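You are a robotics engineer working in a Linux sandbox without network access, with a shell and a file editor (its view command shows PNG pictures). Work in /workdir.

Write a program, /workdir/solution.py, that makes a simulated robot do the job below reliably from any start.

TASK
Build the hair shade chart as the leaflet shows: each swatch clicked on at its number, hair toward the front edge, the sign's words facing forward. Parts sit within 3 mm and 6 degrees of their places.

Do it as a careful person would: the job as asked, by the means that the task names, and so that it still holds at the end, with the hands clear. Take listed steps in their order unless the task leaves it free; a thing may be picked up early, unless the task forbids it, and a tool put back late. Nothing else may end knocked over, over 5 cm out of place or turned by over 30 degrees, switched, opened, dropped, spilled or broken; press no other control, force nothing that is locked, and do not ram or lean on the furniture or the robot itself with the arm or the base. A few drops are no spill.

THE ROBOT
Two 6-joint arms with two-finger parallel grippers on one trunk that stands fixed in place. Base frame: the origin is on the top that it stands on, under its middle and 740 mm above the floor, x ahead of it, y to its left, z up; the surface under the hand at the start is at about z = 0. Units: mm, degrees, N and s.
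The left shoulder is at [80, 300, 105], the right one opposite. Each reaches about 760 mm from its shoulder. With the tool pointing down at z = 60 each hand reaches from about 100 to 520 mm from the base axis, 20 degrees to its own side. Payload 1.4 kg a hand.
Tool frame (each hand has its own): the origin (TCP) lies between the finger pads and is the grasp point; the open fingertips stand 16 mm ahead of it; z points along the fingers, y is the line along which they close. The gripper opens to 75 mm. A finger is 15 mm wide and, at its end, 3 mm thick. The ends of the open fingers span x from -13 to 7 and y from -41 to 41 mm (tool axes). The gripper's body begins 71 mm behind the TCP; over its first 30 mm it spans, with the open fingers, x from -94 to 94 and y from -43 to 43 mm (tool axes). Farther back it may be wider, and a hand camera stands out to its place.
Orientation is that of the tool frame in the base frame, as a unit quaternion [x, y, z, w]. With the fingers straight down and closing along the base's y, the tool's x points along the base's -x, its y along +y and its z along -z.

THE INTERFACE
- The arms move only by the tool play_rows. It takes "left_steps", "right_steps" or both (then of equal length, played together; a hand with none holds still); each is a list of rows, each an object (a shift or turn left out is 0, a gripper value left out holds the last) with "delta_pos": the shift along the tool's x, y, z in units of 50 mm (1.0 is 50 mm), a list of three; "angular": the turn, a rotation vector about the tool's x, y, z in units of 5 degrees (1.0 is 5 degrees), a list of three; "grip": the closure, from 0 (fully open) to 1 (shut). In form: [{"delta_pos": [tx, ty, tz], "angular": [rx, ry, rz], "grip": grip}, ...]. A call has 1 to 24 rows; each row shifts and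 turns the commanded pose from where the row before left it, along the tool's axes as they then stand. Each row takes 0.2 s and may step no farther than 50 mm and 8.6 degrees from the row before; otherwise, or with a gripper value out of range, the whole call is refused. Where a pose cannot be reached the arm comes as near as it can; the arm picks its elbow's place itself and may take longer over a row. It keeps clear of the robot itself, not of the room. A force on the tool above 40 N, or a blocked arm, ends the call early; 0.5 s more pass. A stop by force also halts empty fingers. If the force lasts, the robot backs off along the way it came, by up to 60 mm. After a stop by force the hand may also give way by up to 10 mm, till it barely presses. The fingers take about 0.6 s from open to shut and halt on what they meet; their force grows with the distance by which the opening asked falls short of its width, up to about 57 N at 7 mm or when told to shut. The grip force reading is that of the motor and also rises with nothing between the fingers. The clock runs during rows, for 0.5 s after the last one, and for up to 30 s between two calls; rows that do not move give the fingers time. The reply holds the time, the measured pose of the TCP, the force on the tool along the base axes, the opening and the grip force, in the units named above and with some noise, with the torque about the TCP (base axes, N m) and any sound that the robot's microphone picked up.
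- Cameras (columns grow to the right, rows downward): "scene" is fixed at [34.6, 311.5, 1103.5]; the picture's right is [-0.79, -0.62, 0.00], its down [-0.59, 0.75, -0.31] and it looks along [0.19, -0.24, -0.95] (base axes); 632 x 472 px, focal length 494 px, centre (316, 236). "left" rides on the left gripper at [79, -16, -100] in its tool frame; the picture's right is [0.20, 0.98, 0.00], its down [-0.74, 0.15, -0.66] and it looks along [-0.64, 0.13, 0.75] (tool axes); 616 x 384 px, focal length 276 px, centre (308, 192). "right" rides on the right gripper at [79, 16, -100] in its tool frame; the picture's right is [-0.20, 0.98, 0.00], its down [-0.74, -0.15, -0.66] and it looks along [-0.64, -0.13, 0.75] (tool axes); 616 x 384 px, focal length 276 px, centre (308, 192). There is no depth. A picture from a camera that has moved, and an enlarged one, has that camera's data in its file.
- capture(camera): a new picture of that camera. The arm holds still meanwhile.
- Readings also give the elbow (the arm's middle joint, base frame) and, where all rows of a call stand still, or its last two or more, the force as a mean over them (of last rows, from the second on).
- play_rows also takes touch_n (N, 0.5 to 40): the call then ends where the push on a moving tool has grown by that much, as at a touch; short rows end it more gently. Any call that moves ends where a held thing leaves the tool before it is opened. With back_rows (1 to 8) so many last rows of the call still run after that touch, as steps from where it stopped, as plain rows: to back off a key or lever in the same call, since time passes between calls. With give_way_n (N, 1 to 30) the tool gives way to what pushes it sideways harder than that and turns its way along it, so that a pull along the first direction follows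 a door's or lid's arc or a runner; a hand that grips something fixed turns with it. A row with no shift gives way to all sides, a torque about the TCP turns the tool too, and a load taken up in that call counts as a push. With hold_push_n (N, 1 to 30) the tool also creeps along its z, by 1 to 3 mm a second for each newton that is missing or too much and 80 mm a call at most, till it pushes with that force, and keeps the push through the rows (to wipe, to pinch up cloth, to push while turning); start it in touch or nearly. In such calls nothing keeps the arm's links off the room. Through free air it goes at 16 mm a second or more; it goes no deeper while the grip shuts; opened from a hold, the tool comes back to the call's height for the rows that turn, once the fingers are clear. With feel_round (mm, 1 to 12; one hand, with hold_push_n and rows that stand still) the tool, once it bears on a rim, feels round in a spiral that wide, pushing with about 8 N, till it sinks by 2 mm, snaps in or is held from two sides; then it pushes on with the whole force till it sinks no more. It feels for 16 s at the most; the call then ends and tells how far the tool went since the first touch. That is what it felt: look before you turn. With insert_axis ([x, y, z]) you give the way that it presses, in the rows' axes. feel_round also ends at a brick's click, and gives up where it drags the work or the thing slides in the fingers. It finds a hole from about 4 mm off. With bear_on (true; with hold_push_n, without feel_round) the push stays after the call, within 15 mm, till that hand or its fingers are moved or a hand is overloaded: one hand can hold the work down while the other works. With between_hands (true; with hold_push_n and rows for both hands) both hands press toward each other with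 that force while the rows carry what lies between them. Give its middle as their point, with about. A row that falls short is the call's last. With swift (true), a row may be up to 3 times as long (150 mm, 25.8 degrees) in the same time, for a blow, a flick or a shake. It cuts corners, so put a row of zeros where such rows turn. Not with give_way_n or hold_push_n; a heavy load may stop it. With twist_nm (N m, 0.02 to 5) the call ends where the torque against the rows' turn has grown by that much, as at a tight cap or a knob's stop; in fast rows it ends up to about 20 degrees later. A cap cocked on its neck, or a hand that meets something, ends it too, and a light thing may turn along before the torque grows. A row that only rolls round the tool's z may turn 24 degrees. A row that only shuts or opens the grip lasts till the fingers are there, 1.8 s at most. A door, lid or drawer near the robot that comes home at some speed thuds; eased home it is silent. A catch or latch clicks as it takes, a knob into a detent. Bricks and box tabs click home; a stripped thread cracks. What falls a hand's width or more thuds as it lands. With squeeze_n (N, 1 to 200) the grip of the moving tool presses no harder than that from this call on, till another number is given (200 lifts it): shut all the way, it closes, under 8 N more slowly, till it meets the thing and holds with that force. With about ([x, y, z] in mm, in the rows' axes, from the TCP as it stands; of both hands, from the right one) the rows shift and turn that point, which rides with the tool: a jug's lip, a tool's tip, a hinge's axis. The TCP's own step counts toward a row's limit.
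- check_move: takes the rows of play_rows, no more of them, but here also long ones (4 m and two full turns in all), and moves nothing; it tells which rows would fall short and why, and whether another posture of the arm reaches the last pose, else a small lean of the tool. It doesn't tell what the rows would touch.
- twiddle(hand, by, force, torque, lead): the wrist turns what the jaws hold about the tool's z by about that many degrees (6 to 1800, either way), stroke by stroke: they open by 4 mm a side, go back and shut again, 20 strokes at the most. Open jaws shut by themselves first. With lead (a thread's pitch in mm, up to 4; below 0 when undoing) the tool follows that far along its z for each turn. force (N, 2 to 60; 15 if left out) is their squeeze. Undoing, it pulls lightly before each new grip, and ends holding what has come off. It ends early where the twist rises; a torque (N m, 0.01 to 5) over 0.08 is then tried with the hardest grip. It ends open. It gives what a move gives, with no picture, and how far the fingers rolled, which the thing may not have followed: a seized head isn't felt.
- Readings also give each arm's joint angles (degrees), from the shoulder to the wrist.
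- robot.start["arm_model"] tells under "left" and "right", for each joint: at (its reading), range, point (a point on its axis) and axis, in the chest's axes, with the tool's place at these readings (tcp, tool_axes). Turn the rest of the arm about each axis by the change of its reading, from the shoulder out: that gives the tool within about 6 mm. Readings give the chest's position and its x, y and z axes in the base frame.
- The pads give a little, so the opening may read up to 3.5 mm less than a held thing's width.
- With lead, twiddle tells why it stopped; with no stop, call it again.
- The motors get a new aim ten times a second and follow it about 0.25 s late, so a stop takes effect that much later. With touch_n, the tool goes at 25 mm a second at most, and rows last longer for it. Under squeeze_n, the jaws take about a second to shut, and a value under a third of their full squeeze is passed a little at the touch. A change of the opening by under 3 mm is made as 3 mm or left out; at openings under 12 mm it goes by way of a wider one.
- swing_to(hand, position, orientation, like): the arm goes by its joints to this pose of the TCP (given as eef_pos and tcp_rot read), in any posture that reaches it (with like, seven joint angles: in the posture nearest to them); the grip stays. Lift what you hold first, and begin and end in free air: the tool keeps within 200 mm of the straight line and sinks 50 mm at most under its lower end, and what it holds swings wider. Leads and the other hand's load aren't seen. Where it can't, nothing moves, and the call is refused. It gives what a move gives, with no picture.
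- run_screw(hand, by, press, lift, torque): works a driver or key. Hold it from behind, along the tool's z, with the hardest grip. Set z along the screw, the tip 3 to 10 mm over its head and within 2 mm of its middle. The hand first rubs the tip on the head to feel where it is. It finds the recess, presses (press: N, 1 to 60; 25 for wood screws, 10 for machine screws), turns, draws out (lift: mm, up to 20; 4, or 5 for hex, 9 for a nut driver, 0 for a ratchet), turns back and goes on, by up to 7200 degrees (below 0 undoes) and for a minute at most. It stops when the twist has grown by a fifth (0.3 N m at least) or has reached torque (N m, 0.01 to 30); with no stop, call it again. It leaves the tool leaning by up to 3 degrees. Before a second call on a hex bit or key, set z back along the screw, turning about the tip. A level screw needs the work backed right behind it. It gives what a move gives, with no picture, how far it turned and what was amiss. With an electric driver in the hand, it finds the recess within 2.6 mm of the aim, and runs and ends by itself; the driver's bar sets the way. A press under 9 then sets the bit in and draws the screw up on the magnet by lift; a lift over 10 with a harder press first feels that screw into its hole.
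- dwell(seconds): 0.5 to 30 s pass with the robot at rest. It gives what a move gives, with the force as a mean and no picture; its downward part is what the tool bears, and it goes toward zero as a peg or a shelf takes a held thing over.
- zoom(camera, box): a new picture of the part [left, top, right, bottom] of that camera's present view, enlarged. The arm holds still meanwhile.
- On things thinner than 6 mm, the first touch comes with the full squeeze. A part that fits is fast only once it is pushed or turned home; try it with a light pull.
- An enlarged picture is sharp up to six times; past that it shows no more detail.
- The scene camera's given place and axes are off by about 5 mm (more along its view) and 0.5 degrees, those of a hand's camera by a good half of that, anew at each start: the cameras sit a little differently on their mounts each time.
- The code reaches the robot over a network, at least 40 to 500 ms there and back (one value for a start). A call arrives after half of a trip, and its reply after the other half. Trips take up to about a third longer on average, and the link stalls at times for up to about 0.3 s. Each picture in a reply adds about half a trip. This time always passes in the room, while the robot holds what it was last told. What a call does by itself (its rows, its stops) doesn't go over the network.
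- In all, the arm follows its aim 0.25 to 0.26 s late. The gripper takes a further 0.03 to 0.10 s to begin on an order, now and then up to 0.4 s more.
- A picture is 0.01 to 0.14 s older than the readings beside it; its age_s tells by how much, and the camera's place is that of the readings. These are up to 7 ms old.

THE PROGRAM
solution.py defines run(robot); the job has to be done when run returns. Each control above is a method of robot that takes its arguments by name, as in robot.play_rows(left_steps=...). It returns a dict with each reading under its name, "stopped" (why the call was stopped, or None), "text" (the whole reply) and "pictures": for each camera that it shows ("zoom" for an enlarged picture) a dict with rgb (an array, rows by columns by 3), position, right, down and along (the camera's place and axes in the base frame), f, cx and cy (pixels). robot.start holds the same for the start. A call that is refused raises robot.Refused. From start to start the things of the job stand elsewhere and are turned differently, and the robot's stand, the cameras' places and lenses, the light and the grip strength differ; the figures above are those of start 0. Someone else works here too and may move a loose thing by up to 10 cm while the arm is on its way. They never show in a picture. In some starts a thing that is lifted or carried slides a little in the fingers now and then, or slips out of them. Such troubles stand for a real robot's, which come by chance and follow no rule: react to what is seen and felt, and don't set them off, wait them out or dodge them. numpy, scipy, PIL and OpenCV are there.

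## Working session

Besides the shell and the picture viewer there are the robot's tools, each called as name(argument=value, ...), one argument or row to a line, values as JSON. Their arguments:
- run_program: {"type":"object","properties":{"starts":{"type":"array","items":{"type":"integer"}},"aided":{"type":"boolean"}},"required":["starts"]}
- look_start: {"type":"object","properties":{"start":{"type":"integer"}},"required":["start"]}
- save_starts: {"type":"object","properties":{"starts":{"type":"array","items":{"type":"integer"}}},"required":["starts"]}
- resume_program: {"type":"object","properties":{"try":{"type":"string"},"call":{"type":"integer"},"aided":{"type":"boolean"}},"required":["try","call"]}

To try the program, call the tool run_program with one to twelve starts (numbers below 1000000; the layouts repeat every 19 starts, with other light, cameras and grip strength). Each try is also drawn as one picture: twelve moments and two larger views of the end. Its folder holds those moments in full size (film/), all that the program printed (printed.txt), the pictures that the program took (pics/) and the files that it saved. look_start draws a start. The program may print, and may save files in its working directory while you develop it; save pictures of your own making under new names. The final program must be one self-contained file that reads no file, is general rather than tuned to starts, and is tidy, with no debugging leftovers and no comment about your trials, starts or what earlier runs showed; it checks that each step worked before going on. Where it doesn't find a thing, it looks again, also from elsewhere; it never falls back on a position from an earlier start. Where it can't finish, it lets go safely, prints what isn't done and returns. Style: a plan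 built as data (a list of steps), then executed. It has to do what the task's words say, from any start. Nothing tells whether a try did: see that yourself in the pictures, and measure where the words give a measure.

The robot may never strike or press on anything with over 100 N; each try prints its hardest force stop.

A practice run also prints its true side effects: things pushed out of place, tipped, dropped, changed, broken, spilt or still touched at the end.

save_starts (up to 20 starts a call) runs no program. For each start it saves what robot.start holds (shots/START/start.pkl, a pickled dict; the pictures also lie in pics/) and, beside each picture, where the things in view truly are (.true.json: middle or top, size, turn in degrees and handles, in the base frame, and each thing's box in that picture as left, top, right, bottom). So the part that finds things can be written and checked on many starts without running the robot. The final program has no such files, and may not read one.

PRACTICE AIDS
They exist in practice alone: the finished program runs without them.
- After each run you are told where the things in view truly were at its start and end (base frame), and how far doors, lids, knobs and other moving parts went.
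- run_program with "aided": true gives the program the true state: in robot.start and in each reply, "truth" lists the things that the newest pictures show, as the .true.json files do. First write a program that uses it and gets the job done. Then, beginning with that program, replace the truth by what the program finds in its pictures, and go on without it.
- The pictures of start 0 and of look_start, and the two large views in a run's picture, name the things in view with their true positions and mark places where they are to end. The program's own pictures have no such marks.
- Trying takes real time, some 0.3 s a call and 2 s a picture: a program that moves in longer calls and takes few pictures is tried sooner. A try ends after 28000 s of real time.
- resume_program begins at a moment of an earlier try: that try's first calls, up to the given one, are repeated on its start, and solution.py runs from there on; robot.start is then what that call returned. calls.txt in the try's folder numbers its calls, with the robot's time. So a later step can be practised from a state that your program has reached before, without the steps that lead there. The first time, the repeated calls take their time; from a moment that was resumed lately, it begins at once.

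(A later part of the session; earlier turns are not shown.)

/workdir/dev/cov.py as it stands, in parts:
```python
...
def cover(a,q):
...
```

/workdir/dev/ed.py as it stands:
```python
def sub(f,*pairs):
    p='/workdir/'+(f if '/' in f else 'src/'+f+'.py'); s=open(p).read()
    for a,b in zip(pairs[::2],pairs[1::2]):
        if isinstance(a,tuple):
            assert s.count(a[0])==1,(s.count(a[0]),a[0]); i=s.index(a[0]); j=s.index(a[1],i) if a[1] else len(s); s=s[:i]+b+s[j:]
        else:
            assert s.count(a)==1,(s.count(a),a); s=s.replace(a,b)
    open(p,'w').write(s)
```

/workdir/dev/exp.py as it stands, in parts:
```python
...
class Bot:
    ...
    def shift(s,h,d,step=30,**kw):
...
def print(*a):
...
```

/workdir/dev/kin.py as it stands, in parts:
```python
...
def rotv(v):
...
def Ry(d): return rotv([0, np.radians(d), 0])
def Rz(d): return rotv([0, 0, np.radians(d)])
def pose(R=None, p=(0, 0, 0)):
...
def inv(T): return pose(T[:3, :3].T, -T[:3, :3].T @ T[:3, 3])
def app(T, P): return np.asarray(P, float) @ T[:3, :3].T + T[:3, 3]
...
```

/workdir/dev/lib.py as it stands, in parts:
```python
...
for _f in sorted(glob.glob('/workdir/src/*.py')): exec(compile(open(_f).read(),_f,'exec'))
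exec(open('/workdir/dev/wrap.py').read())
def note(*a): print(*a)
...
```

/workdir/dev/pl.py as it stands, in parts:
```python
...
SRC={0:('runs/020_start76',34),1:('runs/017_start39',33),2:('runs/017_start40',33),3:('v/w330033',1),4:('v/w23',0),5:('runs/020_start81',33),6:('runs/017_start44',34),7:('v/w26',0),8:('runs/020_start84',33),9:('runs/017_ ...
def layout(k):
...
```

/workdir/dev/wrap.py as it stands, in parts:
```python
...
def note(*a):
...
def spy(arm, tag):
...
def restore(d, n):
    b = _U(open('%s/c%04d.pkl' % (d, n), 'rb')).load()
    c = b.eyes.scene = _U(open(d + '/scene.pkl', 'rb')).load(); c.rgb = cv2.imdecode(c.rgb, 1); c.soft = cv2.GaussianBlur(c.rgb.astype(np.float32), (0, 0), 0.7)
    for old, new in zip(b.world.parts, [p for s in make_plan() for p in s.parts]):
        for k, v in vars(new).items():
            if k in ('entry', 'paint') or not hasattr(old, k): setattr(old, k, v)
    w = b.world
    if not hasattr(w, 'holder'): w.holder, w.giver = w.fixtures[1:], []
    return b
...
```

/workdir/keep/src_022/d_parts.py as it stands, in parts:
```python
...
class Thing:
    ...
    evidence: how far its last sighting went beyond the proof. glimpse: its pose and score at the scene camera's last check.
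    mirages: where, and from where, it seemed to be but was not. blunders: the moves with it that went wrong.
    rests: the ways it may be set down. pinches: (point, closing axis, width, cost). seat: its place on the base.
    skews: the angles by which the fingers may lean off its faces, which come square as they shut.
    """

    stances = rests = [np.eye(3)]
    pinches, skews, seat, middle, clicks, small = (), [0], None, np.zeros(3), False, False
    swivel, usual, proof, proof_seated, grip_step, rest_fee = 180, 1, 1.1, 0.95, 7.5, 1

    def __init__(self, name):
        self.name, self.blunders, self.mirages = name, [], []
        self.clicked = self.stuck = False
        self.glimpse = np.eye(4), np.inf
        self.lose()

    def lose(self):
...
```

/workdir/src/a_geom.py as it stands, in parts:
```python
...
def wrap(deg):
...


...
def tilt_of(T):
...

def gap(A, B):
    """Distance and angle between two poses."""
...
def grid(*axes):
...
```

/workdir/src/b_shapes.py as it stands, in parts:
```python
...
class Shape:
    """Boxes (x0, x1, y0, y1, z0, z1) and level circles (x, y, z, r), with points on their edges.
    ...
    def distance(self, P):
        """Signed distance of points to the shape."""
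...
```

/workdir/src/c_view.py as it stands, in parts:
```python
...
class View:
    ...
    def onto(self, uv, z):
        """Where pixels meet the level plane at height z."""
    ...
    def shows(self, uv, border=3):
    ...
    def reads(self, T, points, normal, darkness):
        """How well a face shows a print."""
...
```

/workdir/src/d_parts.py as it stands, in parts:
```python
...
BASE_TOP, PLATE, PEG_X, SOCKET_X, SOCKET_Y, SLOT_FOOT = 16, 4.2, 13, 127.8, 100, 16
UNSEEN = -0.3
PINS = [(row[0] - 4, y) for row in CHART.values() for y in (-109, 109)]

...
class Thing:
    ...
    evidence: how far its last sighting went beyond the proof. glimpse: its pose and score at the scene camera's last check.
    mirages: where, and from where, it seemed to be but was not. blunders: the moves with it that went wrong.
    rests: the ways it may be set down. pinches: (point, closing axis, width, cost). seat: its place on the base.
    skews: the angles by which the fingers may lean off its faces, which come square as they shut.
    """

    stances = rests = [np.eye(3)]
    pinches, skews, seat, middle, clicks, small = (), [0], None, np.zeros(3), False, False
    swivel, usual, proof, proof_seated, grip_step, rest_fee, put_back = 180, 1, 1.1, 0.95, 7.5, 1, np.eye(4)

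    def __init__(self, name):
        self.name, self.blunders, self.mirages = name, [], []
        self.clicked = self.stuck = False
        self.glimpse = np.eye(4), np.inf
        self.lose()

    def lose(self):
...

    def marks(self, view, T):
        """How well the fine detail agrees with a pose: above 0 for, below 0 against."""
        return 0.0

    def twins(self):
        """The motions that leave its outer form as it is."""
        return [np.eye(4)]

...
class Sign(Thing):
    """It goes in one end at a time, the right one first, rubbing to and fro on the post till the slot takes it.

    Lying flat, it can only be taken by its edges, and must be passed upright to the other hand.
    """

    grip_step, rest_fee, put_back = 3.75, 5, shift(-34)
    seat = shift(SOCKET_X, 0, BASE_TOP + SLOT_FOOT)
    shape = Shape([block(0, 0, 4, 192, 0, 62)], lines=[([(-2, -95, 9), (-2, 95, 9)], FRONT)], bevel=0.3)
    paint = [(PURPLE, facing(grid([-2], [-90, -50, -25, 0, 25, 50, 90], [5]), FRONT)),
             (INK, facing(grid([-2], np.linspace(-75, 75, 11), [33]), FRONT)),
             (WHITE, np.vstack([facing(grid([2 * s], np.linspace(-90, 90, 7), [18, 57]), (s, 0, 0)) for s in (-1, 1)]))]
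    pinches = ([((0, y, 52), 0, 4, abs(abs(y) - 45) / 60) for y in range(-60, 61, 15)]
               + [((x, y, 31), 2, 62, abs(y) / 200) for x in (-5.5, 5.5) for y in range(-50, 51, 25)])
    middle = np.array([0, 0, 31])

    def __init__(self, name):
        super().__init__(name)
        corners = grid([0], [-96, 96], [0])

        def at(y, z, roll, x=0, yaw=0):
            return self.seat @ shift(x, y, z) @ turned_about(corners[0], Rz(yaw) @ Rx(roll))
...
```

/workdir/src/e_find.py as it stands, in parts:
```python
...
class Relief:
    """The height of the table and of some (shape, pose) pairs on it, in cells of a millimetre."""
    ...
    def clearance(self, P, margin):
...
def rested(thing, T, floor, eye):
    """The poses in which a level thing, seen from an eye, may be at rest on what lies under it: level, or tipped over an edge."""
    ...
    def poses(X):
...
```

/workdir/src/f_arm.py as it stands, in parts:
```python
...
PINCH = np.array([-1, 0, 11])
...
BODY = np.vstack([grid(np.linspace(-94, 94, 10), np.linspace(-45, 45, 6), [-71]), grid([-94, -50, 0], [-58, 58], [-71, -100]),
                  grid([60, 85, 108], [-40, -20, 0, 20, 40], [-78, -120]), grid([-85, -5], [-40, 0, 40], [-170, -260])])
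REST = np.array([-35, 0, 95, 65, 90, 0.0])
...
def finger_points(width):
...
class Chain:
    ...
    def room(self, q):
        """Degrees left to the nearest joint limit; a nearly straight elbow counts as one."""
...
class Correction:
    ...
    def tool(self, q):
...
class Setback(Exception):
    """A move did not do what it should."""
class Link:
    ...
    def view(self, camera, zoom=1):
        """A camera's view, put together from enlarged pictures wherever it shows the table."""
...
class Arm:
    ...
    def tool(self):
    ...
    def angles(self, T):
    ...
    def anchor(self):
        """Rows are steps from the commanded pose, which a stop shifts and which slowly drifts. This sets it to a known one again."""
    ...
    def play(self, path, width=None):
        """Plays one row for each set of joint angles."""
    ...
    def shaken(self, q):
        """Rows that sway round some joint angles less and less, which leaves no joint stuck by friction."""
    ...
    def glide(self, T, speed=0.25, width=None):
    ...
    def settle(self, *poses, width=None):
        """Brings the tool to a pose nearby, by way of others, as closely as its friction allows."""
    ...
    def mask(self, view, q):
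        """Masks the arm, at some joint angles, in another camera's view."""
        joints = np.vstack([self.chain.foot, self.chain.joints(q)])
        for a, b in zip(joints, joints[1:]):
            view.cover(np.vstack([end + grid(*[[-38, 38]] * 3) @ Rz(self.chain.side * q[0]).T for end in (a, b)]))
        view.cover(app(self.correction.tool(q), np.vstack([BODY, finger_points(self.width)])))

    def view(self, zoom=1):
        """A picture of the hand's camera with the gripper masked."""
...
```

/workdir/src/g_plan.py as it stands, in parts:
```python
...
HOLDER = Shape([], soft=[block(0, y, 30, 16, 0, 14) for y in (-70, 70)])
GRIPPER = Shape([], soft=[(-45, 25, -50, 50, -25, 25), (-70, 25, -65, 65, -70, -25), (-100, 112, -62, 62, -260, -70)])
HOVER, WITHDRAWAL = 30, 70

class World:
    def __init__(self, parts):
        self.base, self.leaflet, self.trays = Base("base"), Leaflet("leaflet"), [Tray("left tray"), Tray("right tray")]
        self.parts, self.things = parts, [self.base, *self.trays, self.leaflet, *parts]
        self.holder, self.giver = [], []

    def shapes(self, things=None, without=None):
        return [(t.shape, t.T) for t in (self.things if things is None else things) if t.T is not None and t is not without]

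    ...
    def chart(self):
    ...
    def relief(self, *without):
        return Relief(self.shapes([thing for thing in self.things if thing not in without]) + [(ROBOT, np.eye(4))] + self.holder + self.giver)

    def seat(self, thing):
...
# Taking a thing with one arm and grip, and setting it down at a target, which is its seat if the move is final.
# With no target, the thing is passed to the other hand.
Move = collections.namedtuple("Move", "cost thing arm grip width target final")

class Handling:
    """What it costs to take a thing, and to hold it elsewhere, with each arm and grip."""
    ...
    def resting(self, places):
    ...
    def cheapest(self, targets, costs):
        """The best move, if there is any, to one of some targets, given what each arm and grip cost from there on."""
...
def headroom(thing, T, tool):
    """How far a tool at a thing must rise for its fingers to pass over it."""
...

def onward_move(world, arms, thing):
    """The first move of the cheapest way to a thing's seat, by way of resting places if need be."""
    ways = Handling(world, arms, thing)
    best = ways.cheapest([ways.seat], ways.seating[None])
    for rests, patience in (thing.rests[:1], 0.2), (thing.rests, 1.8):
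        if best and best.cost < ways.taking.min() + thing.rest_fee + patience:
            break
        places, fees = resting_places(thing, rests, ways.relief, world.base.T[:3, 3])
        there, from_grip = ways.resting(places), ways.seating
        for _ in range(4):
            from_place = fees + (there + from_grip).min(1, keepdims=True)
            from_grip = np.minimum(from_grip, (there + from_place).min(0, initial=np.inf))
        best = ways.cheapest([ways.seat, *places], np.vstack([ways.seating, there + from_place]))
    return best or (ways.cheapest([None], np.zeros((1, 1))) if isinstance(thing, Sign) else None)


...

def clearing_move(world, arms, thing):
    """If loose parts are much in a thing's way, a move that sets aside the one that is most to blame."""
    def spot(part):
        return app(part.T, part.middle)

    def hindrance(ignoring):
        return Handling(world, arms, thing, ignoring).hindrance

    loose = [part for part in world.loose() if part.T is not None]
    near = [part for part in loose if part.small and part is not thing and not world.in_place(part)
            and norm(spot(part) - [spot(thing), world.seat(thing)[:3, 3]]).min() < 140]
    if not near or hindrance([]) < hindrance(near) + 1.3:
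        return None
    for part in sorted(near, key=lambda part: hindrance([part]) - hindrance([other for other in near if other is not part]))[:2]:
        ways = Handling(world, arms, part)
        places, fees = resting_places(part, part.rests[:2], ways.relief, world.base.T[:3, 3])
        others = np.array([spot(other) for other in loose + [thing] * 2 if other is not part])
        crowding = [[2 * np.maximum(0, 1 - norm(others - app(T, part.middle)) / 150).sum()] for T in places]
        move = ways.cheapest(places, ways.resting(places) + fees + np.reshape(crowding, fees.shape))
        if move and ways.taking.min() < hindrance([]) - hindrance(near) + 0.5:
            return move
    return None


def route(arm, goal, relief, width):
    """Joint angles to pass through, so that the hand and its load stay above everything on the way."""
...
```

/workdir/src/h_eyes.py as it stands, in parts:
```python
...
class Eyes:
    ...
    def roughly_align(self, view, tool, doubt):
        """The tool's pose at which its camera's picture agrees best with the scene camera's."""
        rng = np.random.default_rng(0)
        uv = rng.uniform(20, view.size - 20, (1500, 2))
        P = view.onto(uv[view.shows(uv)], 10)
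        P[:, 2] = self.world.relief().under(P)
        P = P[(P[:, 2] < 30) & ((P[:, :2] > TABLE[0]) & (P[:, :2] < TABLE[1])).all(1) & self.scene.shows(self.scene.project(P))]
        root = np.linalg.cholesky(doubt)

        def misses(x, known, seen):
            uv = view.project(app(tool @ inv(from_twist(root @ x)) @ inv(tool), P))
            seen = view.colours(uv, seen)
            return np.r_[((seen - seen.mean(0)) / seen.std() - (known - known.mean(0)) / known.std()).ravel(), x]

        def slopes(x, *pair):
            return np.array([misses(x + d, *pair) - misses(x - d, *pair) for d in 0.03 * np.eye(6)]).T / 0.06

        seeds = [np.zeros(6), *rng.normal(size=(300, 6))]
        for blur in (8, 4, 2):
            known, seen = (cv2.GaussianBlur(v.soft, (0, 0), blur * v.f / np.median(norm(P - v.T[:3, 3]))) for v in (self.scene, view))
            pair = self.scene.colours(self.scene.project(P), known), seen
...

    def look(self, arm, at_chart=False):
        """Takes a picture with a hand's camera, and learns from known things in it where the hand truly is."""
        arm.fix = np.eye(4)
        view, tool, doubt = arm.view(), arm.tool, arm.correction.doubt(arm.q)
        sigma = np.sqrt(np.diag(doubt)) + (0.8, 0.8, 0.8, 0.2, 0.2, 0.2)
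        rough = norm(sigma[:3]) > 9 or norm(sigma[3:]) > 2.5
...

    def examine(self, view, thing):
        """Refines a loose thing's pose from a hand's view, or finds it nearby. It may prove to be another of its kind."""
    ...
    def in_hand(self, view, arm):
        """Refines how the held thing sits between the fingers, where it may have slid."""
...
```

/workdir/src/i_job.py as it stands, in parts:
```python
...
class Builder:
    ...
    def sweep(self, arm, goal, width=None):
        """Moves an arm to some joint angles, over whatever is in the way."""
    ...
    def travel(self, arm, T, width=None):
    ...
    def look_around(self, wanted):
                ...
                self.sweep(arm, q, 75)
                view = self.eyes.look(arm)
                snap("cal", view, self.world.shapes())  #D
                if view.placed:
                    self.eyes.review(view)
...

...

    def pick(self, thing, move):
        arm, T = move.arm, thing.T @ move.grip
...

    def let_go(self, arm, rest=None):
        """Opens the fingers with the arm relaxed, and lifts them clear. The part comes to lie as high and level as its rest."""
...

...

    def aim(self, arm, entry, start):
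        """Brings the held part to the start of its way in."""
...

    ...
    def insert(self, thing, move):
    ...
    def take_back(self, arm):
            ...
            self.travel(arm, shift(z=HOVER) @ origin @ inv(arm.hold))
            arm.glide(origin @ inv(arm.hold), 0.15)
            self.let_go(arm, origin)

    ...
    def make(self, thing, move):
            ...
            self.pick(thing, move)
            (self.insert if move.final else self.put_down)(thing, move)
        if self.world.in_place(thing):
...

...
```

```bash
cd /workdir && cat > /tmp/e.py <<'E'
exec(open('/workdir/dev/ed.py').read())
sub('d_parts',
"and must be passed upright to the other hand.","and must be passed on to the other hand.",
"    swivel, usual, proof, proof_seated, grip_step, rest_fee, put_back = 180, 1, 1.1, 0.95, 7.5, 1, np.eye(4)","    swivel, usual, proof, proof_seated, grip_step, rest_fee = 180, 1, 1.1, 0.95, 7.5, 1",
"    grip_step, rest_fee, put_back = 3.75, 5, shift(-34)","    grip_step, rest_fee, beside_holder = 3.75, 5, None",
'''    def twins(self):
        """The motions''','''    def refuge(self, width):
        """Where it is put back, if need be, now that it has been taken at some width."""
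        return self.T

    def twins(self):
        """The motions''',
'''    def marks(self, view, T):
        return view.reads(T, grid([-2], np.linspace(52''','''    def refuge(self, width):
        if self.beside_holder is None:
            self.beside_holder = self.T @ shift(-34)
        return self.T if width == EDGE_TO_EDGE else self.beside_holder

    def marks(self, view, T):
        return view.reads(T, grid([-2], np.linspace(52''',
"((x, y, 31), 2, 62, abs(y) / 200)","((x, y, 31), 2, EDGE_TO_EDGE, abs(y) / 200)",
"UNSEEN = -0.3\n","EDGE_TO_EDGE, UNSEEN = 62, -0.3\n")
sub('g_plan',
("GRIPPER = ","class World"), '''GRIPPER = Shape([], soft=[(-27, 8, -25, 25, -11, 16), (-62, 16, -45, 45, -71, -11), (-96, 110, -60, 60, -260, -71)])
HOVER, STAND_OFF = 30, 70


''',
"# With no target, the thing is passed to the other hand.\n","# If the target is in the air, the other hand then takes over with a move of its own.\n",
'"cost thing arm grip width target final")','"cost thing arm grip width target final then", defaults=[None])',
"        self.holder, self.giver = [], []\n","        self.holder = []\n",
" + self.holder + self.giver)"," + self.holder)",
("    return best or (ways.cheapest([None]","def clearing_move"),"    return best or passing_move(ways)\n\n\n",
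"def onward_move(world, arms, thing):",'''def passing_move(ways):
    """A move that holds a thing out for the other hand, which comes from the side and takes it as its seat asks."""
    grips, moves = ways.skewed[0], []
    for taker, seating in zip(ways.arms, np.split(ways.seating, 2)):
        k, side = seating.argmin(), taker.chain.side
        then = Move(seating[k], ways.thing, taker, grips.poses[k], grips.widths[k], ways.seat, True)
        tools = [pose(Rz(side * yaw) @ Ry(pitch) @ Rz(roll), (300, side * y, 150))
                 for y, yaw, pitch, roll in itertools.product((0, 60), (45, 65, 85), (110, 125), (90, -90))]
        places = [tool @ inv(then.grip) for tool in tools if taker.chain.room(taker.angles(tool @ shift(z=-STAND_OFF))) > 6]
        apart = np.array([GRIPPER.distance(P).min() for P in app(inv(then.grip) @ grips.poses, np.vstack([finger_points(75), BODY]))])
        crowding = np.concatenate([np.where((apart > 18) & (arm is not taker), 20 / np.maximum(apart, 1), np.inf) for arm in ways.arms])
        move = ways.cheapest(places, ways.resting(places) + crowding + then.cost)
        moves += [move._replace(then=then)] if move else []
    return min(moves, key=lambda move: move.cost, default=None)


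def onward_move(world, arms, thing):''')
sub('dev/wrap.py',"w.holder, w.giver = w.fixtures[1:], []","w.holder = w.fixtures[1:]")
sub('i_job',("    def pick(self, thing, move):","    def let_go("),'''    def close_on(self, thing, move):
        """Shuts the fingers on a thing, which comes square between them."""
        arm = move.arm
        arm.grip(0)
        note("  width", arm.width)  #D
        if not max(move.width - 5.5, 1.5) < arm.width < move.width + 2:
            raise Setback("the fingers missed it")
        hold, pinch, axis = inv(arm.tool) @ thing.T, app(move.grip, PINCH), np.abs(move.grip[:3, 1]).argmax()
        squared = rotv(np.cross(hold[:3, axis] * np.sign(hold[1, axis]), (0, 1, 0))) @ hold[:3, :3]
        arm.hold = arm.first_hold = pose(squared, app(hold, pinch) * (1, 0, 1) - squared @ pinch)
        arm.held, arm.taken_at = thing, thing.refuge(move.width)
        thing.clicked = False
        spy(arm, "grip")  #D

    def pick(self, thing, move):
        """Takes a thing and lifts it. For the edges of a flat one, the fingertips go right down."""
        arm, T = move.arm, thing.T @ move.grip
        T[2, 3] += max(0, 3.2 - self.world.relief(thing).clearance(app(T, finger_points(move.width + 2)), 0))
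        arm.settle(shift(z=headroom(thing, thing.T, T) - 10) @ T, T, width=move.width + 13)
        if gap(arm.tool, T)[0] > 2:
            arm.settle(T)
        if move.width == EDGE_TO_EDGE:
            arm.play(arm.shaken(arm.angles(shift(z=-5.5) @ T))[2:])
        self.close_on(thing, move)
        arm.glide(shift(z=HOVER) @ arm.tool)

''',
"    def aim(self, arm, entry, start):",'''    def pass_on(self, thing, move):
        """Holds a thing out for the other hand, which takes it on to its seat. Whichever hand ends up empty draws back."""
        giver, taker, grip = move.arm, move.then.arm, move.then.grip
        self.travel(giver, move.target @ inv(giver.hold))
        self.eyes.in_hand(self.eyes.look(giver), giver)
        thing.T = giver.tool @ giver.hold
        self.sweep(taker, taker.angles(thing.T @ grip @ shift(z=-STAND_OFF)), 35)
        try:
            for z in (-35, 0):
                self.eyes.examine(self.eyes.look(taker), thing)
                taker.settle(thing.T @ grip @ shift(z=z - 25), thing.T @ grip @ shift(z=z))
            self.close_on(thing, move.then)
            giver.held = None
        finally:
            empty, width = (taker, 35) if giver.held else (giver, 75)
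            empty.anchor()
            empty.play([empty.q] * 3, width)
            empty.glide(empty.tool @ shift(z=-45))
        self.insert(thing, move.then)

    def aim(self, arm, entry, start):''',
"(self.insert if move.final else self.put_down)(thing, move)","(self.insert if move.final else self.pass_on if move.then else self.put_down)(thing, move)",
"            arm.glide(origin @ inv(arm.hold), 0.15)\n","            self.eyes.look(arm)\n            arm.glide(origin @ inv(arm.hold), 0.15)\n")
sub('h_eyes',"        sigma = np.sqrt(np.diag(doubt)) + (0.8","""        for other in self.arms:
            if other.held and other is not arm:
                other.mask(view, other.q)
        sigma = np.sqrt(np.diag(doubt)) + (0.8""",
"        P = view.onto(uv[view.shows(uv)], 10)\n","        P = view.onto(uv[view.shows(uv)], 10)\n        P = P[app(inv(view.T), P)[:, 2] > 0]\n")
sub('f_arm',"        view.cover(app(self.correction.tool(q), np.vstack([BODY, finger_points(self.width)])))\n","""        for piece in BODY, *np.split(finger_points(self.width), 2):
            view.cover(app(self.correction.tool(q), piece))
""")
E
python /tmp/e.py; cat > dev/t15.py <<'E'
import sys; A=sys.argv; sys.argv=['x']; __name__='x'
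exec(open('/workdir/dev/pl.py').read())
rng=np.random.default_rng(int(A[1]))
def pts(a,q,w): return app(a.correction.tool(q),np.vstack([finger_points(w),BODY]))
for s in list(SRC)[int(A[1])%2::2]:
    b=layout(s); w=b.world; t=w.parts[-1]; b.link.state=dict(b.link.state)
    for p in w.parts[:-1]: p.T=w.seat(p); p.seated=True
    T0=t.T
    for face in (90,-90):
        T=pose(Rz(rng.normal()*35)@Ry(face)); c=T0[:3,3]+(rng.uniform(-80,50),rng.uniform(-20,250)*(rng.random()<.4),0); T[:3,3]=c-app(T,t.middle); T[2,3]=8
        F=Relief(w.shapes(w.trays+w.chart()[:-2])+w.holder)
        t.T=rested(t,T,F,c+(0,0,1000))[-1]
        t0=time.time(); m=passing_move(Handling(w,b.arms,t))
        if m is None: print(s,face,c,'NONE',tilt_of(t.T),Handling(w,b.arms,t).taking.min()); continue
        g,k=m.arm,m.then.arm; t.T=m.target; qg=g.angles(m.target@m.grip); E=m.target@m.then.grip
        k.aim,k.droop=REST,0*REST; C=[REST,*route(k,k.angles(E@shift(z=-STAND_OFF)),w.relief(),35)]
        P=np.vstack([pts(k,q,35) for a,c_ in zip(C,C[1:]) for q in np.linspace(a,c_,40)])
        d1=t.shape.distance(app(inv(t.T),P)).min(); d2=GRIPPER.distance(app(inv(m.target@m.grip),P)).min()
        g.aim,g.droop=g.angles(m.target@m.grip@shift(z=-45)),0*REST; C=[g.aim,*route(g,REST,w.relief(),75)]
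        P=np.vstack([pts(g,q,75) for a,c_ in zip(C,C[1:]) for q in np.linspace(a,c_,40)])
        d3=t.shape.distance(app(inv(t.T),P)).min(); d4=GRIPPER.distance(app(inv(E),P)).min()
        out=' '.join(map(str,(m.grip[:3,2],app(m.grip,PINCH)[1],qg.round(),g.chain.room(g.aim).round(),'|',m.then.grip[:3,2],app(m.then.grip,PINCH)[1],k.angles(E).round(),np.array([d1,d2,d3,d4]).round())))
        print(s,face,c[:2].round(),g.hand,round(m.cost,1),' '.join(out.split()),'%.1fs'%(time.time()-t0))
E
python dev/t15.py 0 > /tmp/o0 2>&1 & python dev/t15.py 1; wait; cat /tmp/o0
```

```text
1 90 [ 514. -193.] right 1.4 [ 1. -0.07 0. ] 0.0 [21. 9. 93. 69. 73. 44.] 8.0 | [ 0. -0.5 -0.87] 45.0 [ 50. -5. 141. -21. 57. -101.] [48. 63. 44. 31.] 2.1s
1 -90 [ 445. -193.] right 1.4 [-0.99 0.13 0. ] -25.0 [ 24. 1. 101. 72. 66. -31.] 5.0 | [ 0. -0.5 -0.87] 45.0 [ 44. -1. 138. -25. 69. 85.] [33. 55. 43. 59.] 2.1s
3 90 [ 400. -250.] right 1.5 [ 0.99 -0.13 0. ] 0.0 [26. 20. 79. 74. 72. 29.] 3.0 | [ 0. -0.5 -0.87] 45.0 [ 60. -10. 145. -26. 85. -94.] [47. 56. 43. 29.] 2.1s
3 -90 [ 499. -250.] right 1.4 [-0.95 0.32 0. ] -25.0 [ 22. 7. 94. 73. 55. -54.] 3.0 | [ 0. -0.5 -0.87] 45.0 [ 54. -10. 146. -27. 98. 91.] [19. 64. 40. 71.] 2.2s
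5 90 [ 440. -210.] right 1.4 [ 1. -0.07 0. ] 0.0 [21. 10. 91. 69. 72. 49.] 8.0 | [ 0. -0.5 -0.87] 45.0 [ 50. -6. 141. -21. 59. -105.] [48. 63. 44. 31.] 2.1s
5 -90 [ 424. -245.] right 1.3 [-0.95 0.32 0. ] -25.0 [ 29. 11. 91. 69. 57. -40.] 8.0 | [ 0. -0.5 -0.87] 45.0 [ 45. -18. 152. -24. 92. 89.] [22. 64. 40. 71.] 2.1s
7 90 [ 491.95 -122.64    6.  ] NONE 90.0 0.1060629657817875
7 -90 [ 523.82 -129.43    6.  ] NONE 90.0 inf
9 90 [ 442.32 -187.52    5.9 ] NONE 90.0 0.00144453414849341
9 -90 [410. -84.] left 2.1 [-0.95 -0.32 0. ] 25.0 [ 30. 10. 92. 68. 58. -42.] 9.0 | [ 0. 0.5 -0.87] -45.0 [ 67. -16. 149. -24. 110. -79.] [25. 65. 40. 45.] 2.0s
11 90 [ 480. -109.] right 1.8 [ 1. -0. 0.] 0.0 [26. 35. 68. 74. 53. 30.] 2.0 | [ 0. -0.5 -0.87] 45.0 [ 50. -16. 136. 6. 80. -100.] [48. 58. 33. 33.] 1.9s
11 -90 [ 435. -250.] right 1.3 [-0.95 0.32 0. ] -25.0 [ 21. -4. 107. 59. 59. -28.] 17.0 | [ 0. -0.5 -0.87] 45.0 [ 40. 1. 135. -24. 68. 80.] [36. 64. 40. 71.] 2.0s
13 90 [ 490. -287.] right 1.6 [ 1. -0.07 0. ] 0.0 [21. 9. 93. 68. 72. 45.] 10.0 | [ 0. -0.56 -0.83] 45.0 [ 45. -3. 139. -18. 52. -105.] [45. 61. 44. 33.] 2.0s
13 -90 [ 488. -256.] right 1.5 [-0.97 0.26 0. ] -25.0 [ 30. 15. 85. 73. 58. -51.] 4.0 | [ 0. -0.56 -0.83] 45.0 [ 40. -15. 150. -22. 84. 90.] [23. 63. 41. 69.] 2.1s
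16 90 [ 486.77 -280.73    5.9 ] NONE 90.0 0.0014814267008388831
16 -90 [ 376. -281.] right 1.3 [-0.95 0.32 0. ] -25.0 [ 29. 10. 91. 69. 58. -40.] 8.0 | [ 0. -0.5 -0.87] 45.0 [ 45. -19. 152. -23. 90. 90.] [23. 64. 40. 71.] 2.0s
18 90 [ 429.14 -242.25    6.  ] NONE 90.0 0.004881401680016603
18 -90 [ 518. -242.] right 1.3 [-0.99 0.13 0. ] -25.0 [ 26. -2. 102. 69. 65. -25.] 8.0 | [ 0. -0.5 -0.87] 45.0 [ 45. -2. 139. -26. 72. 77.] [33. 55. 43. 59.] 2.0s
0 90 [ 420. -240.] right 1.5 [ 0.99 -0.13 0. ] 0.0 [19. 9. 93. 70. 74. 50.] 8.0 | [ 0. -0.56 -0.83] 45.0 [ 48. -3. 138. -20. 56. -105.] [45. 54. 43. 30.] 2.1s
0 -90 [ 503. -232.] right 1.4 [-0.97 0.26 0. ] -25.0 [ 18. -1. 104. 68. 59. -35.] 8.0 | [ 0. -0.56 -0.83] 45.0 [ 43. 1. 136. -24. 68. 82.] [32. 63. 41. 69.] 2.1s
2 90 [522.66 -43.26   6.  ] NONE 90.0 0.7653489211847787
2 -90 [405. -67.] right 1.4 [-0.98 0.2 0. ] -25.0 [ 33. 13. 87. 72. 60. -41.] 4.0 | [ 0. -0.56 -0.83] 45.0 [ 43. -18. 152. -22. 88. 90.] [23. 60. 42. 65.] 2.1s
4 90 [ 460.75 -238.81    6.  ] NONE 90.0 0.0004945681672757408
4 -90 [ 406.51 -238.81    6.  ] NONE 90.0 0.0008502075808092903
6 90 [ 452. -242.] right 1.4 [ 1. -0. 0.] 0.0 [20. 11. 92. 71. 71. 47.] 7.0 | [ 0. -0.5 -0.87] 45.0 [ 49. -6. 141. -20. 57. -101.] [48. 66. 44. 34.] 2.2s
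6 -90 [486. -76.] right 1.3 [-0.97 0.26 0. ] -25.0 [ 32. 11. 90. 71. 61. -38.] 6.0 | [ 0. -0.5 -0.87] 45.0 [ 44. -18. 152. -23. 89. 93.] [23. 61. 41. 67.] 2.1s
8 90 [ 481. -126.] right 1.8 [ 1. -0. 0.] -25.0 [17. 18. 85. 74. 70. 48.] 3.0 | [ 0. -0.56 -0.83] 45.0 [ 47. -7. 142. -21. 54. -104.] [45. 68. 44. 59.] 2.0s
8 -90 [502. -16.] right 4.0 [-0.95 0.32 0. ] -50.0 [ 18. -8. 113. 63. 58. -32.] 13.0 | [ 0. -0.56 -0.83] 45.0 [ 41. -3. 139. -27. 67. 82.] [31. 86. 40. 95.] 2.1s
10 90 [ 425.2 -103.4    6. ] NONE 90.0 0.003958275267203088
10 -90 [ 499. -244.] right 1.8 [-0.97 0.26 0. ] -50.0 [ 28. 13. 89. 72. 60. -50.] 4.0 | [ 0. -0.61 -0.79] 45.0 [ 40. -15. 150. -22. 84. 87.] [22. 86. 41. 92.] 2.1s
12 90 [507.71 -95.54   5.9 ] NONE 90.0 0.04614419200274351
12 -90 [ 407. -217.] right 1.4 [-0.95 0.32 0. ] -25.0 [ 29. 12. 90. 70. 57. -45.] 6.0 | [ 0. -0.56 -0.83] 45.0 [ 45. -19. 152. -23. 90. 90.] [21. 66. 40. 72.] 2.2s
14 90 [ 493. -244.] right 1.7 [ 0.99 -0.13 0. ] 0.0 [24. 13. 87. 69. 75. 40.] 8.0 | [ 0. -0.61 -0.79] 45.0 [ 57. -4. 141. -24. 82. -91.] [42. 52. 43. 32.] 2.1s
14 -90 [ 415. -287.] right 1.7 [-0.97 0.26 0. ] -25.0 [ 31. 11. 89. 69. 59. -46.] 8.0 | [ 0. -0.61 -0.79] 45.0 [ 41. -14. 150. -22. 85. 90.] [22. 64. 41. 69.] 2.1s
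17 90 [ 485. -244.] right 1.7 [ 0.99 -0.13 0. ] 0.0 [24. 15. 85. 73. 74. 41.] 5.0 | [ 0. -0.61 -0.79] 45.0 [ 59. -8. 144. -25. 84. -91.] [42. 52. 43. 32.] 2.1s
17 -90 [ 412. -244.] right 1.6 [-0.97 0.26 0. ] -25.0 [ 31. 13. 87. 72. 59. -45.] 4.0 | [ 0. -0.61 -0.79] 45.0 [ 42. -19. 153. -22. 87. 90.] [21. 64. 41. 69.] 2.1s
```

```bash
cd /workdir && ls && wc -l src/*.py && cat mk.sh && ls dev runs | head -120
```

```text
__pycache__
dev
keep
mk.sh
mont.py
pics
runs
shots
solution.py
src
start0
v
   110 src/a_geom.py
    95 src/b_shapes.py
   279 src/c_view.py
   276 src/d_parts.py
   173 src/e_find.py
   308 src/f_arm.py
   226 src/g_plan.py
   238 src/h_eyes.py
   323 src/i_job.py
  2028 total
#!/bin/bash
# dev build: mk.sh tail.py
cd /workdir; cat src/*.py dev/wrap.py dev/$1 > solution.py; python -m py_compile solution.py
dev:
a.py
calib.py
camT.pkl
cams.py
cmd.py
cov.py
cov2.py
cov3.py
downs.py
e1.py
e2.py
e3.py
e4.py
ed.py
ex1.py
ex2.py
ex3.py
ex4.py
ex5.py
exp.py
f1.py
ih.py
j1.py
j2.py
kin.py
labels.pkl
lf.py
lf2.py
lib.py
lv.py
m.py
mc.py
mkprints.py
p1.py
p2.py
p3.py
par.sh
pl.py
po.py
prints.txt
r1.py
reach.py
rep.py
rf.py
sg.py
sv.py
t1.py
t10.py
t11.py
t12.py
t13.py
t14.py
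t15.py
t2.py
t3.pkl
t3.py
t4.py
t5.py
t6.py
t7.py
t8.py
t9.py
top.py
vu.py
why.py
wrap.py
x1.py
x2.py
x3.py
x4.py
x5.py
x6.py

runs:
002_start3
003_start4
004_start4
005_start4
005_start8
006_start0
006_start1
006_start12
006_start14
006_start16
006_start17
006_start2
006_start6
006_start7
006_start9
007_start3
007_start4
008_start3
008_start4
009_start3
010_start2
010_start3
010_start7
010_start9
012_start19
012_start20
012_start21
012_start22
012_start23
012_start24
012_start25
012_start26
012_start27
012_start28
016_start110011
016_start20
016_start23
016_start33
016_start330033
016_start36
016_start37
016_start48
016_start550055
016_start6006
016_start69
```

```bash
cd /workdir && cat src/a_geom.py src/b_shapes.py
```

```text
import base64
import collections
import copy
import itertools
import zlib

import cv2
import numpy as np
from scipy.optimize import least_squares, linprog
from scipy.spatial.transform import Rotation

# ---------------------------------------------------------------- rigid motions (mm, degrees)


def rotv(v):
    """Rotation matrix of a rotation vector in radians."""
    v = np.asarray(v, float)
    a = np.sqrt(v @ v)
    if a < 1e-12:
        return np.eye(3)
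    x, y, z = v / a
    K = np.array([[0, -z, y], [z, 0, -x], [-y, x, 0]])
    return np.eye(3) + np.sin(a) * K + (1 - np.cos(a)) * K @ K


def logr(R):
    return Rotation.from_matrix(R[:3, :3]).as_rotvec()


def Rx(deg):
    return rotv([np.radians(deg), 0, 0])


def Ry(deg):
    return rotv([0, np.radians(deg), 0])


def Rz(deg):
    return rotv([0, 0, np.radians(deg)])


def pose(R=None, p=(0, 0, 0)):
    T = np.eye(4)
    if R is not None:
        T[:3, :3] = R
    T[:3, 3] = p
    return T


def shift(x=0.0, y=0.0, z=0.0):
    return pose(None, (x, y, z))


def inv(T):
    return np.linalg.inv(T)


def app(T, P):
    """Points moved by a pose, or by each of a stack of poses."""
    return np.asarray(P, float) @ np.swapaxes(T[..., :3, :3], -1, -2) + (T[:3, 3] if T.ndim == 2 else T[..., None, :3, 3])


def norm(v):
    return np.linalg.norm(v, axis=-1)


def unit(v):
    return v / np.maximum(np.linalg.norm(v, axis=-1, keepdims=True), 1e-9)


def wrap(deg):
    return (deg + 180) % 360 - 180


def yaw_of(T):
    return np.degrees(np.arctan2(T[1, 0] - T[0, 1], T[0, 0] + T[1, 1]))


def tilt_of(T):
    return np.degrees(np.arccos(np.clip(T[2, 2], -1, 1)))


def gap(A, B):
    """Distance and angle between two poses."""
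    return norm(A[:3, 3] - B[:3, 3]), np.degrees(norm(logr(inv(A) @ B)))


def from_twist(x):
    """Pose of six numbers: a shift and a rotation vector in degrees."""
    return pose(rotv(np.radians(x[3:])), x[:3])


def to_twist(T):
    return np.r_[T[:3, 3], np.degrees(logr(T))]


def between(A, B, s):
    return pose(A[:3, :3] @ rotv(s * logr(inv(A) @ B)), A[:3, 3] + s * (B[:3, 3] - A[:3, 3]))


def turned_about(point, R):
    return pose(R, point - R @ point)


def grid(*axes):
    return np.stack(np.meshgrid(*axes, indexing="ij"), -1).reshape(-1, len(axes)).astype(float)


DOWN = np.diag([-1.0, 1.0, -1.0])


# ---------------------------------------------------------------- shapes of the parts
# A part's frame has x toward the chart's back, y to its left and z up from its underside.


class Shape:
    """Boxes (x0, x1, y0, y1, z0, z1) and level circles (x, y, z, r), with points on their edges.

    Lines are (points, the way they face). Soft boxes hide and obstruct like the others but have no edges to look for.
    A tube runs along x through oval sections (x, half width, half height, z). It is less exact than the rest:
    an edge's direction is longer than 1 by the millimetres that the edge may be off.
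    """

    def __init__(self, boxes, circles=(), soft=(), lines=(), tube=(), step=3.0, bevel=0.6):
        self.boxes = np.array(list(boxes) + list(soft), float).reshape(-1, 3, 2)
        self.lo, self.hi = self.boxes[:, :, 0].min(0), self.boxes[:, :, 1].max(0)
        self.corners = grid(*np.c_[self.lo, self.hi])
        eye, rows = np.eye(3), []
        for box in self.boxes[:len(boxes)]:
            for a, i, j in itertools.product(range(3), range(2), range(2)):
                b, c = (a + 1) % 3, (a + 2) % 3
                lo, hi = box[a, 0] + 1.2, box[a, 1] - 1.2
                count = max(1, round(min((hi - lo) / step, 9 * np.sqrt(abs(hi - lo)) / step)))
                for s in lo + (hi - lo) * (np.arange(count) + 0.5) / count:
                    point = s * eye[a] + box[b, i] * eye[b] + box[c, j] * eye[c]
                    n1, n2 = (2 * i - 1) * eye[b], (2 * j - 1) * eye[c]
                    full = [self.holds(point + 0.2 * d, len(boxes)) for d in (n1 - n2, n2 - n1, n1 + n2)]
                    if not any(full):
                        rows.append(np.r_[point - bevel * (n1 + n2), eye[a], n1, n2, bevel])
                    elif full[2] and full[0] != full[1]:
                        rows.append(np.r_[point, eye[a], -n1 if full[0] else n1, -n2 if full[1] else n2, 0])
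        for x, y, z, r in circles:
            for a in np.linspace(0, 2 * np.pi, max(12, round(6 * r / step)), endpoint=False):
                c, s = np.cos(a), np.sin(a)
                rows.append(np.r_[x + r * c, y + r * s, z, -s, c, 0, eye[2], eye[2], 0])
        for points, facing in lines:
            points = np.array(points, float)
            way = np.r_[0, np.cumsum(norm(np.diff(points, axis=0)))]
            for s in np.arange(step / 2, way[-1], step):
                a, b = (np.array([np.interp(s + d, way, axis) for axis in points.T]) for d in (-0.3, 0.3))
                rows.append(np.r_[(a + b) / 2, unit(b - a), facing, facing, 0])
        self.skin = np.zeros((0, 1, 9))
        if tube:
            stations, *sizes = np.transpose(tube)
            x, a = np.meshgrid(np.arange(stations[0], stations[-1], 1.6 * step), np.radians(np.arange(0, 360, 6)), indexing="ij")
            wide, high, z = (np.interp(x, stations, size) for size in sizes)
            P = np.stack([x, wide * np.cos(a), z + high * np.sin(a)], -1)
            along, across = np.gradient(P, axis=(0, 1))
            self.skin = np.concatenate([P, 2.4 * unit(along), np.cross(along, across)], -1)
            rows += [np.r_[stations[0] - 1, y, z[0, 0] + high[0, 0] / 2, 2.4 * eye[1], eye[2], -eye[0], 0] for y in np.arange(-4, 4.1, 1)]
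        self.edges = np.array(rows).reshape(-1, 13)

    def holds(self, point, count):
        boxes = self.boxes[:count]
        return bool(((point > boxes[:, :, 0]) & (point < boxes[:, :, 1])).all(1).any())

    def outline(self, eye):
        """The edges that face an eye, in the shape's frame: points, directions, and points just clear of them."""
        P, D, N1, N2, r = np.split(self.edges, [3, 6, 9, 12], axis=1)
        ray = unit(eye - P)
        f1, f2 = (ray * N1).sum(1), (ray * N2).sum(1)
        mid, side = unit(N1 + N2), unit(np.cross(ray, D))
        side *= np.sign((side * mid).sum(1))[:, None]
        crease = np.minimum(f1, f2) > 0
        P = P + r * np.where(crease[:, None], mid, side)
        seen = np.where(crease, np.minimum(f1, f2) > 0.08, np.maximum(f1, f2) > 0)
        slant = ((eye - self.skin[..., :3]) * self.skin[..., 6:]).sum(-1)
        rim = self.skin[slant * np.roll(slant, 1, 1) < 0]
        rim[:, 6:] = rim[:, :3] + 18 * unit(eye - rim[:, :3])
        return np.hsplit(np.vstack([np.c_[P, D, P + 0.9 * mid][seen], rim]), 3)

    def hides(self, eye, P, grow=0.0):
        """Which points lie behind or within the shape, seen from an eye."""
        d = eye - P
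        d = 1 / np.where(np.abs(d) < 1e-9, 1e-9, d)[:, None]
        a = (self.boxes[:, :, 0] - grow - P[:, None]) * d
        b = (self.boxes[:, :, 1] + grow - P[:, None]) * d
        near, far = np.minimum(a, b).max(2), np.maximum(a, b).min(2)
        return ((near < far) & (far > 0) & (near < 1)).any(1)

    def distance(self, P):
        """Signed distance of points to the shape."""
        d = np.maximum(self.boxes[:, :, 0] - P[:, None], P[:, None] - self.boxes[:, :, 1])
        return (norm(np.maximum(d, 0)) + np.minimum(d.max(2), 0)).min(1)


def block(x, y, dx, dy, z0, z1):
    return (x - dx / 2, x + dx / 2, y - dy / 2, y + dy / 2, z0, z1)


def frame_of(x, y, dx, dy, wall, z0, z1):
    """The four walls of a rectangular rim."""
    return ([block(x + s * (dx - wall) / 2, y, wall, dy, z0, z1) for s in (-1, 1)]
            + [block(x, y + s * (dy - wall) / 2, dx - 2 * wall, wall, z0, z1) for s in (-1, 1)])
```

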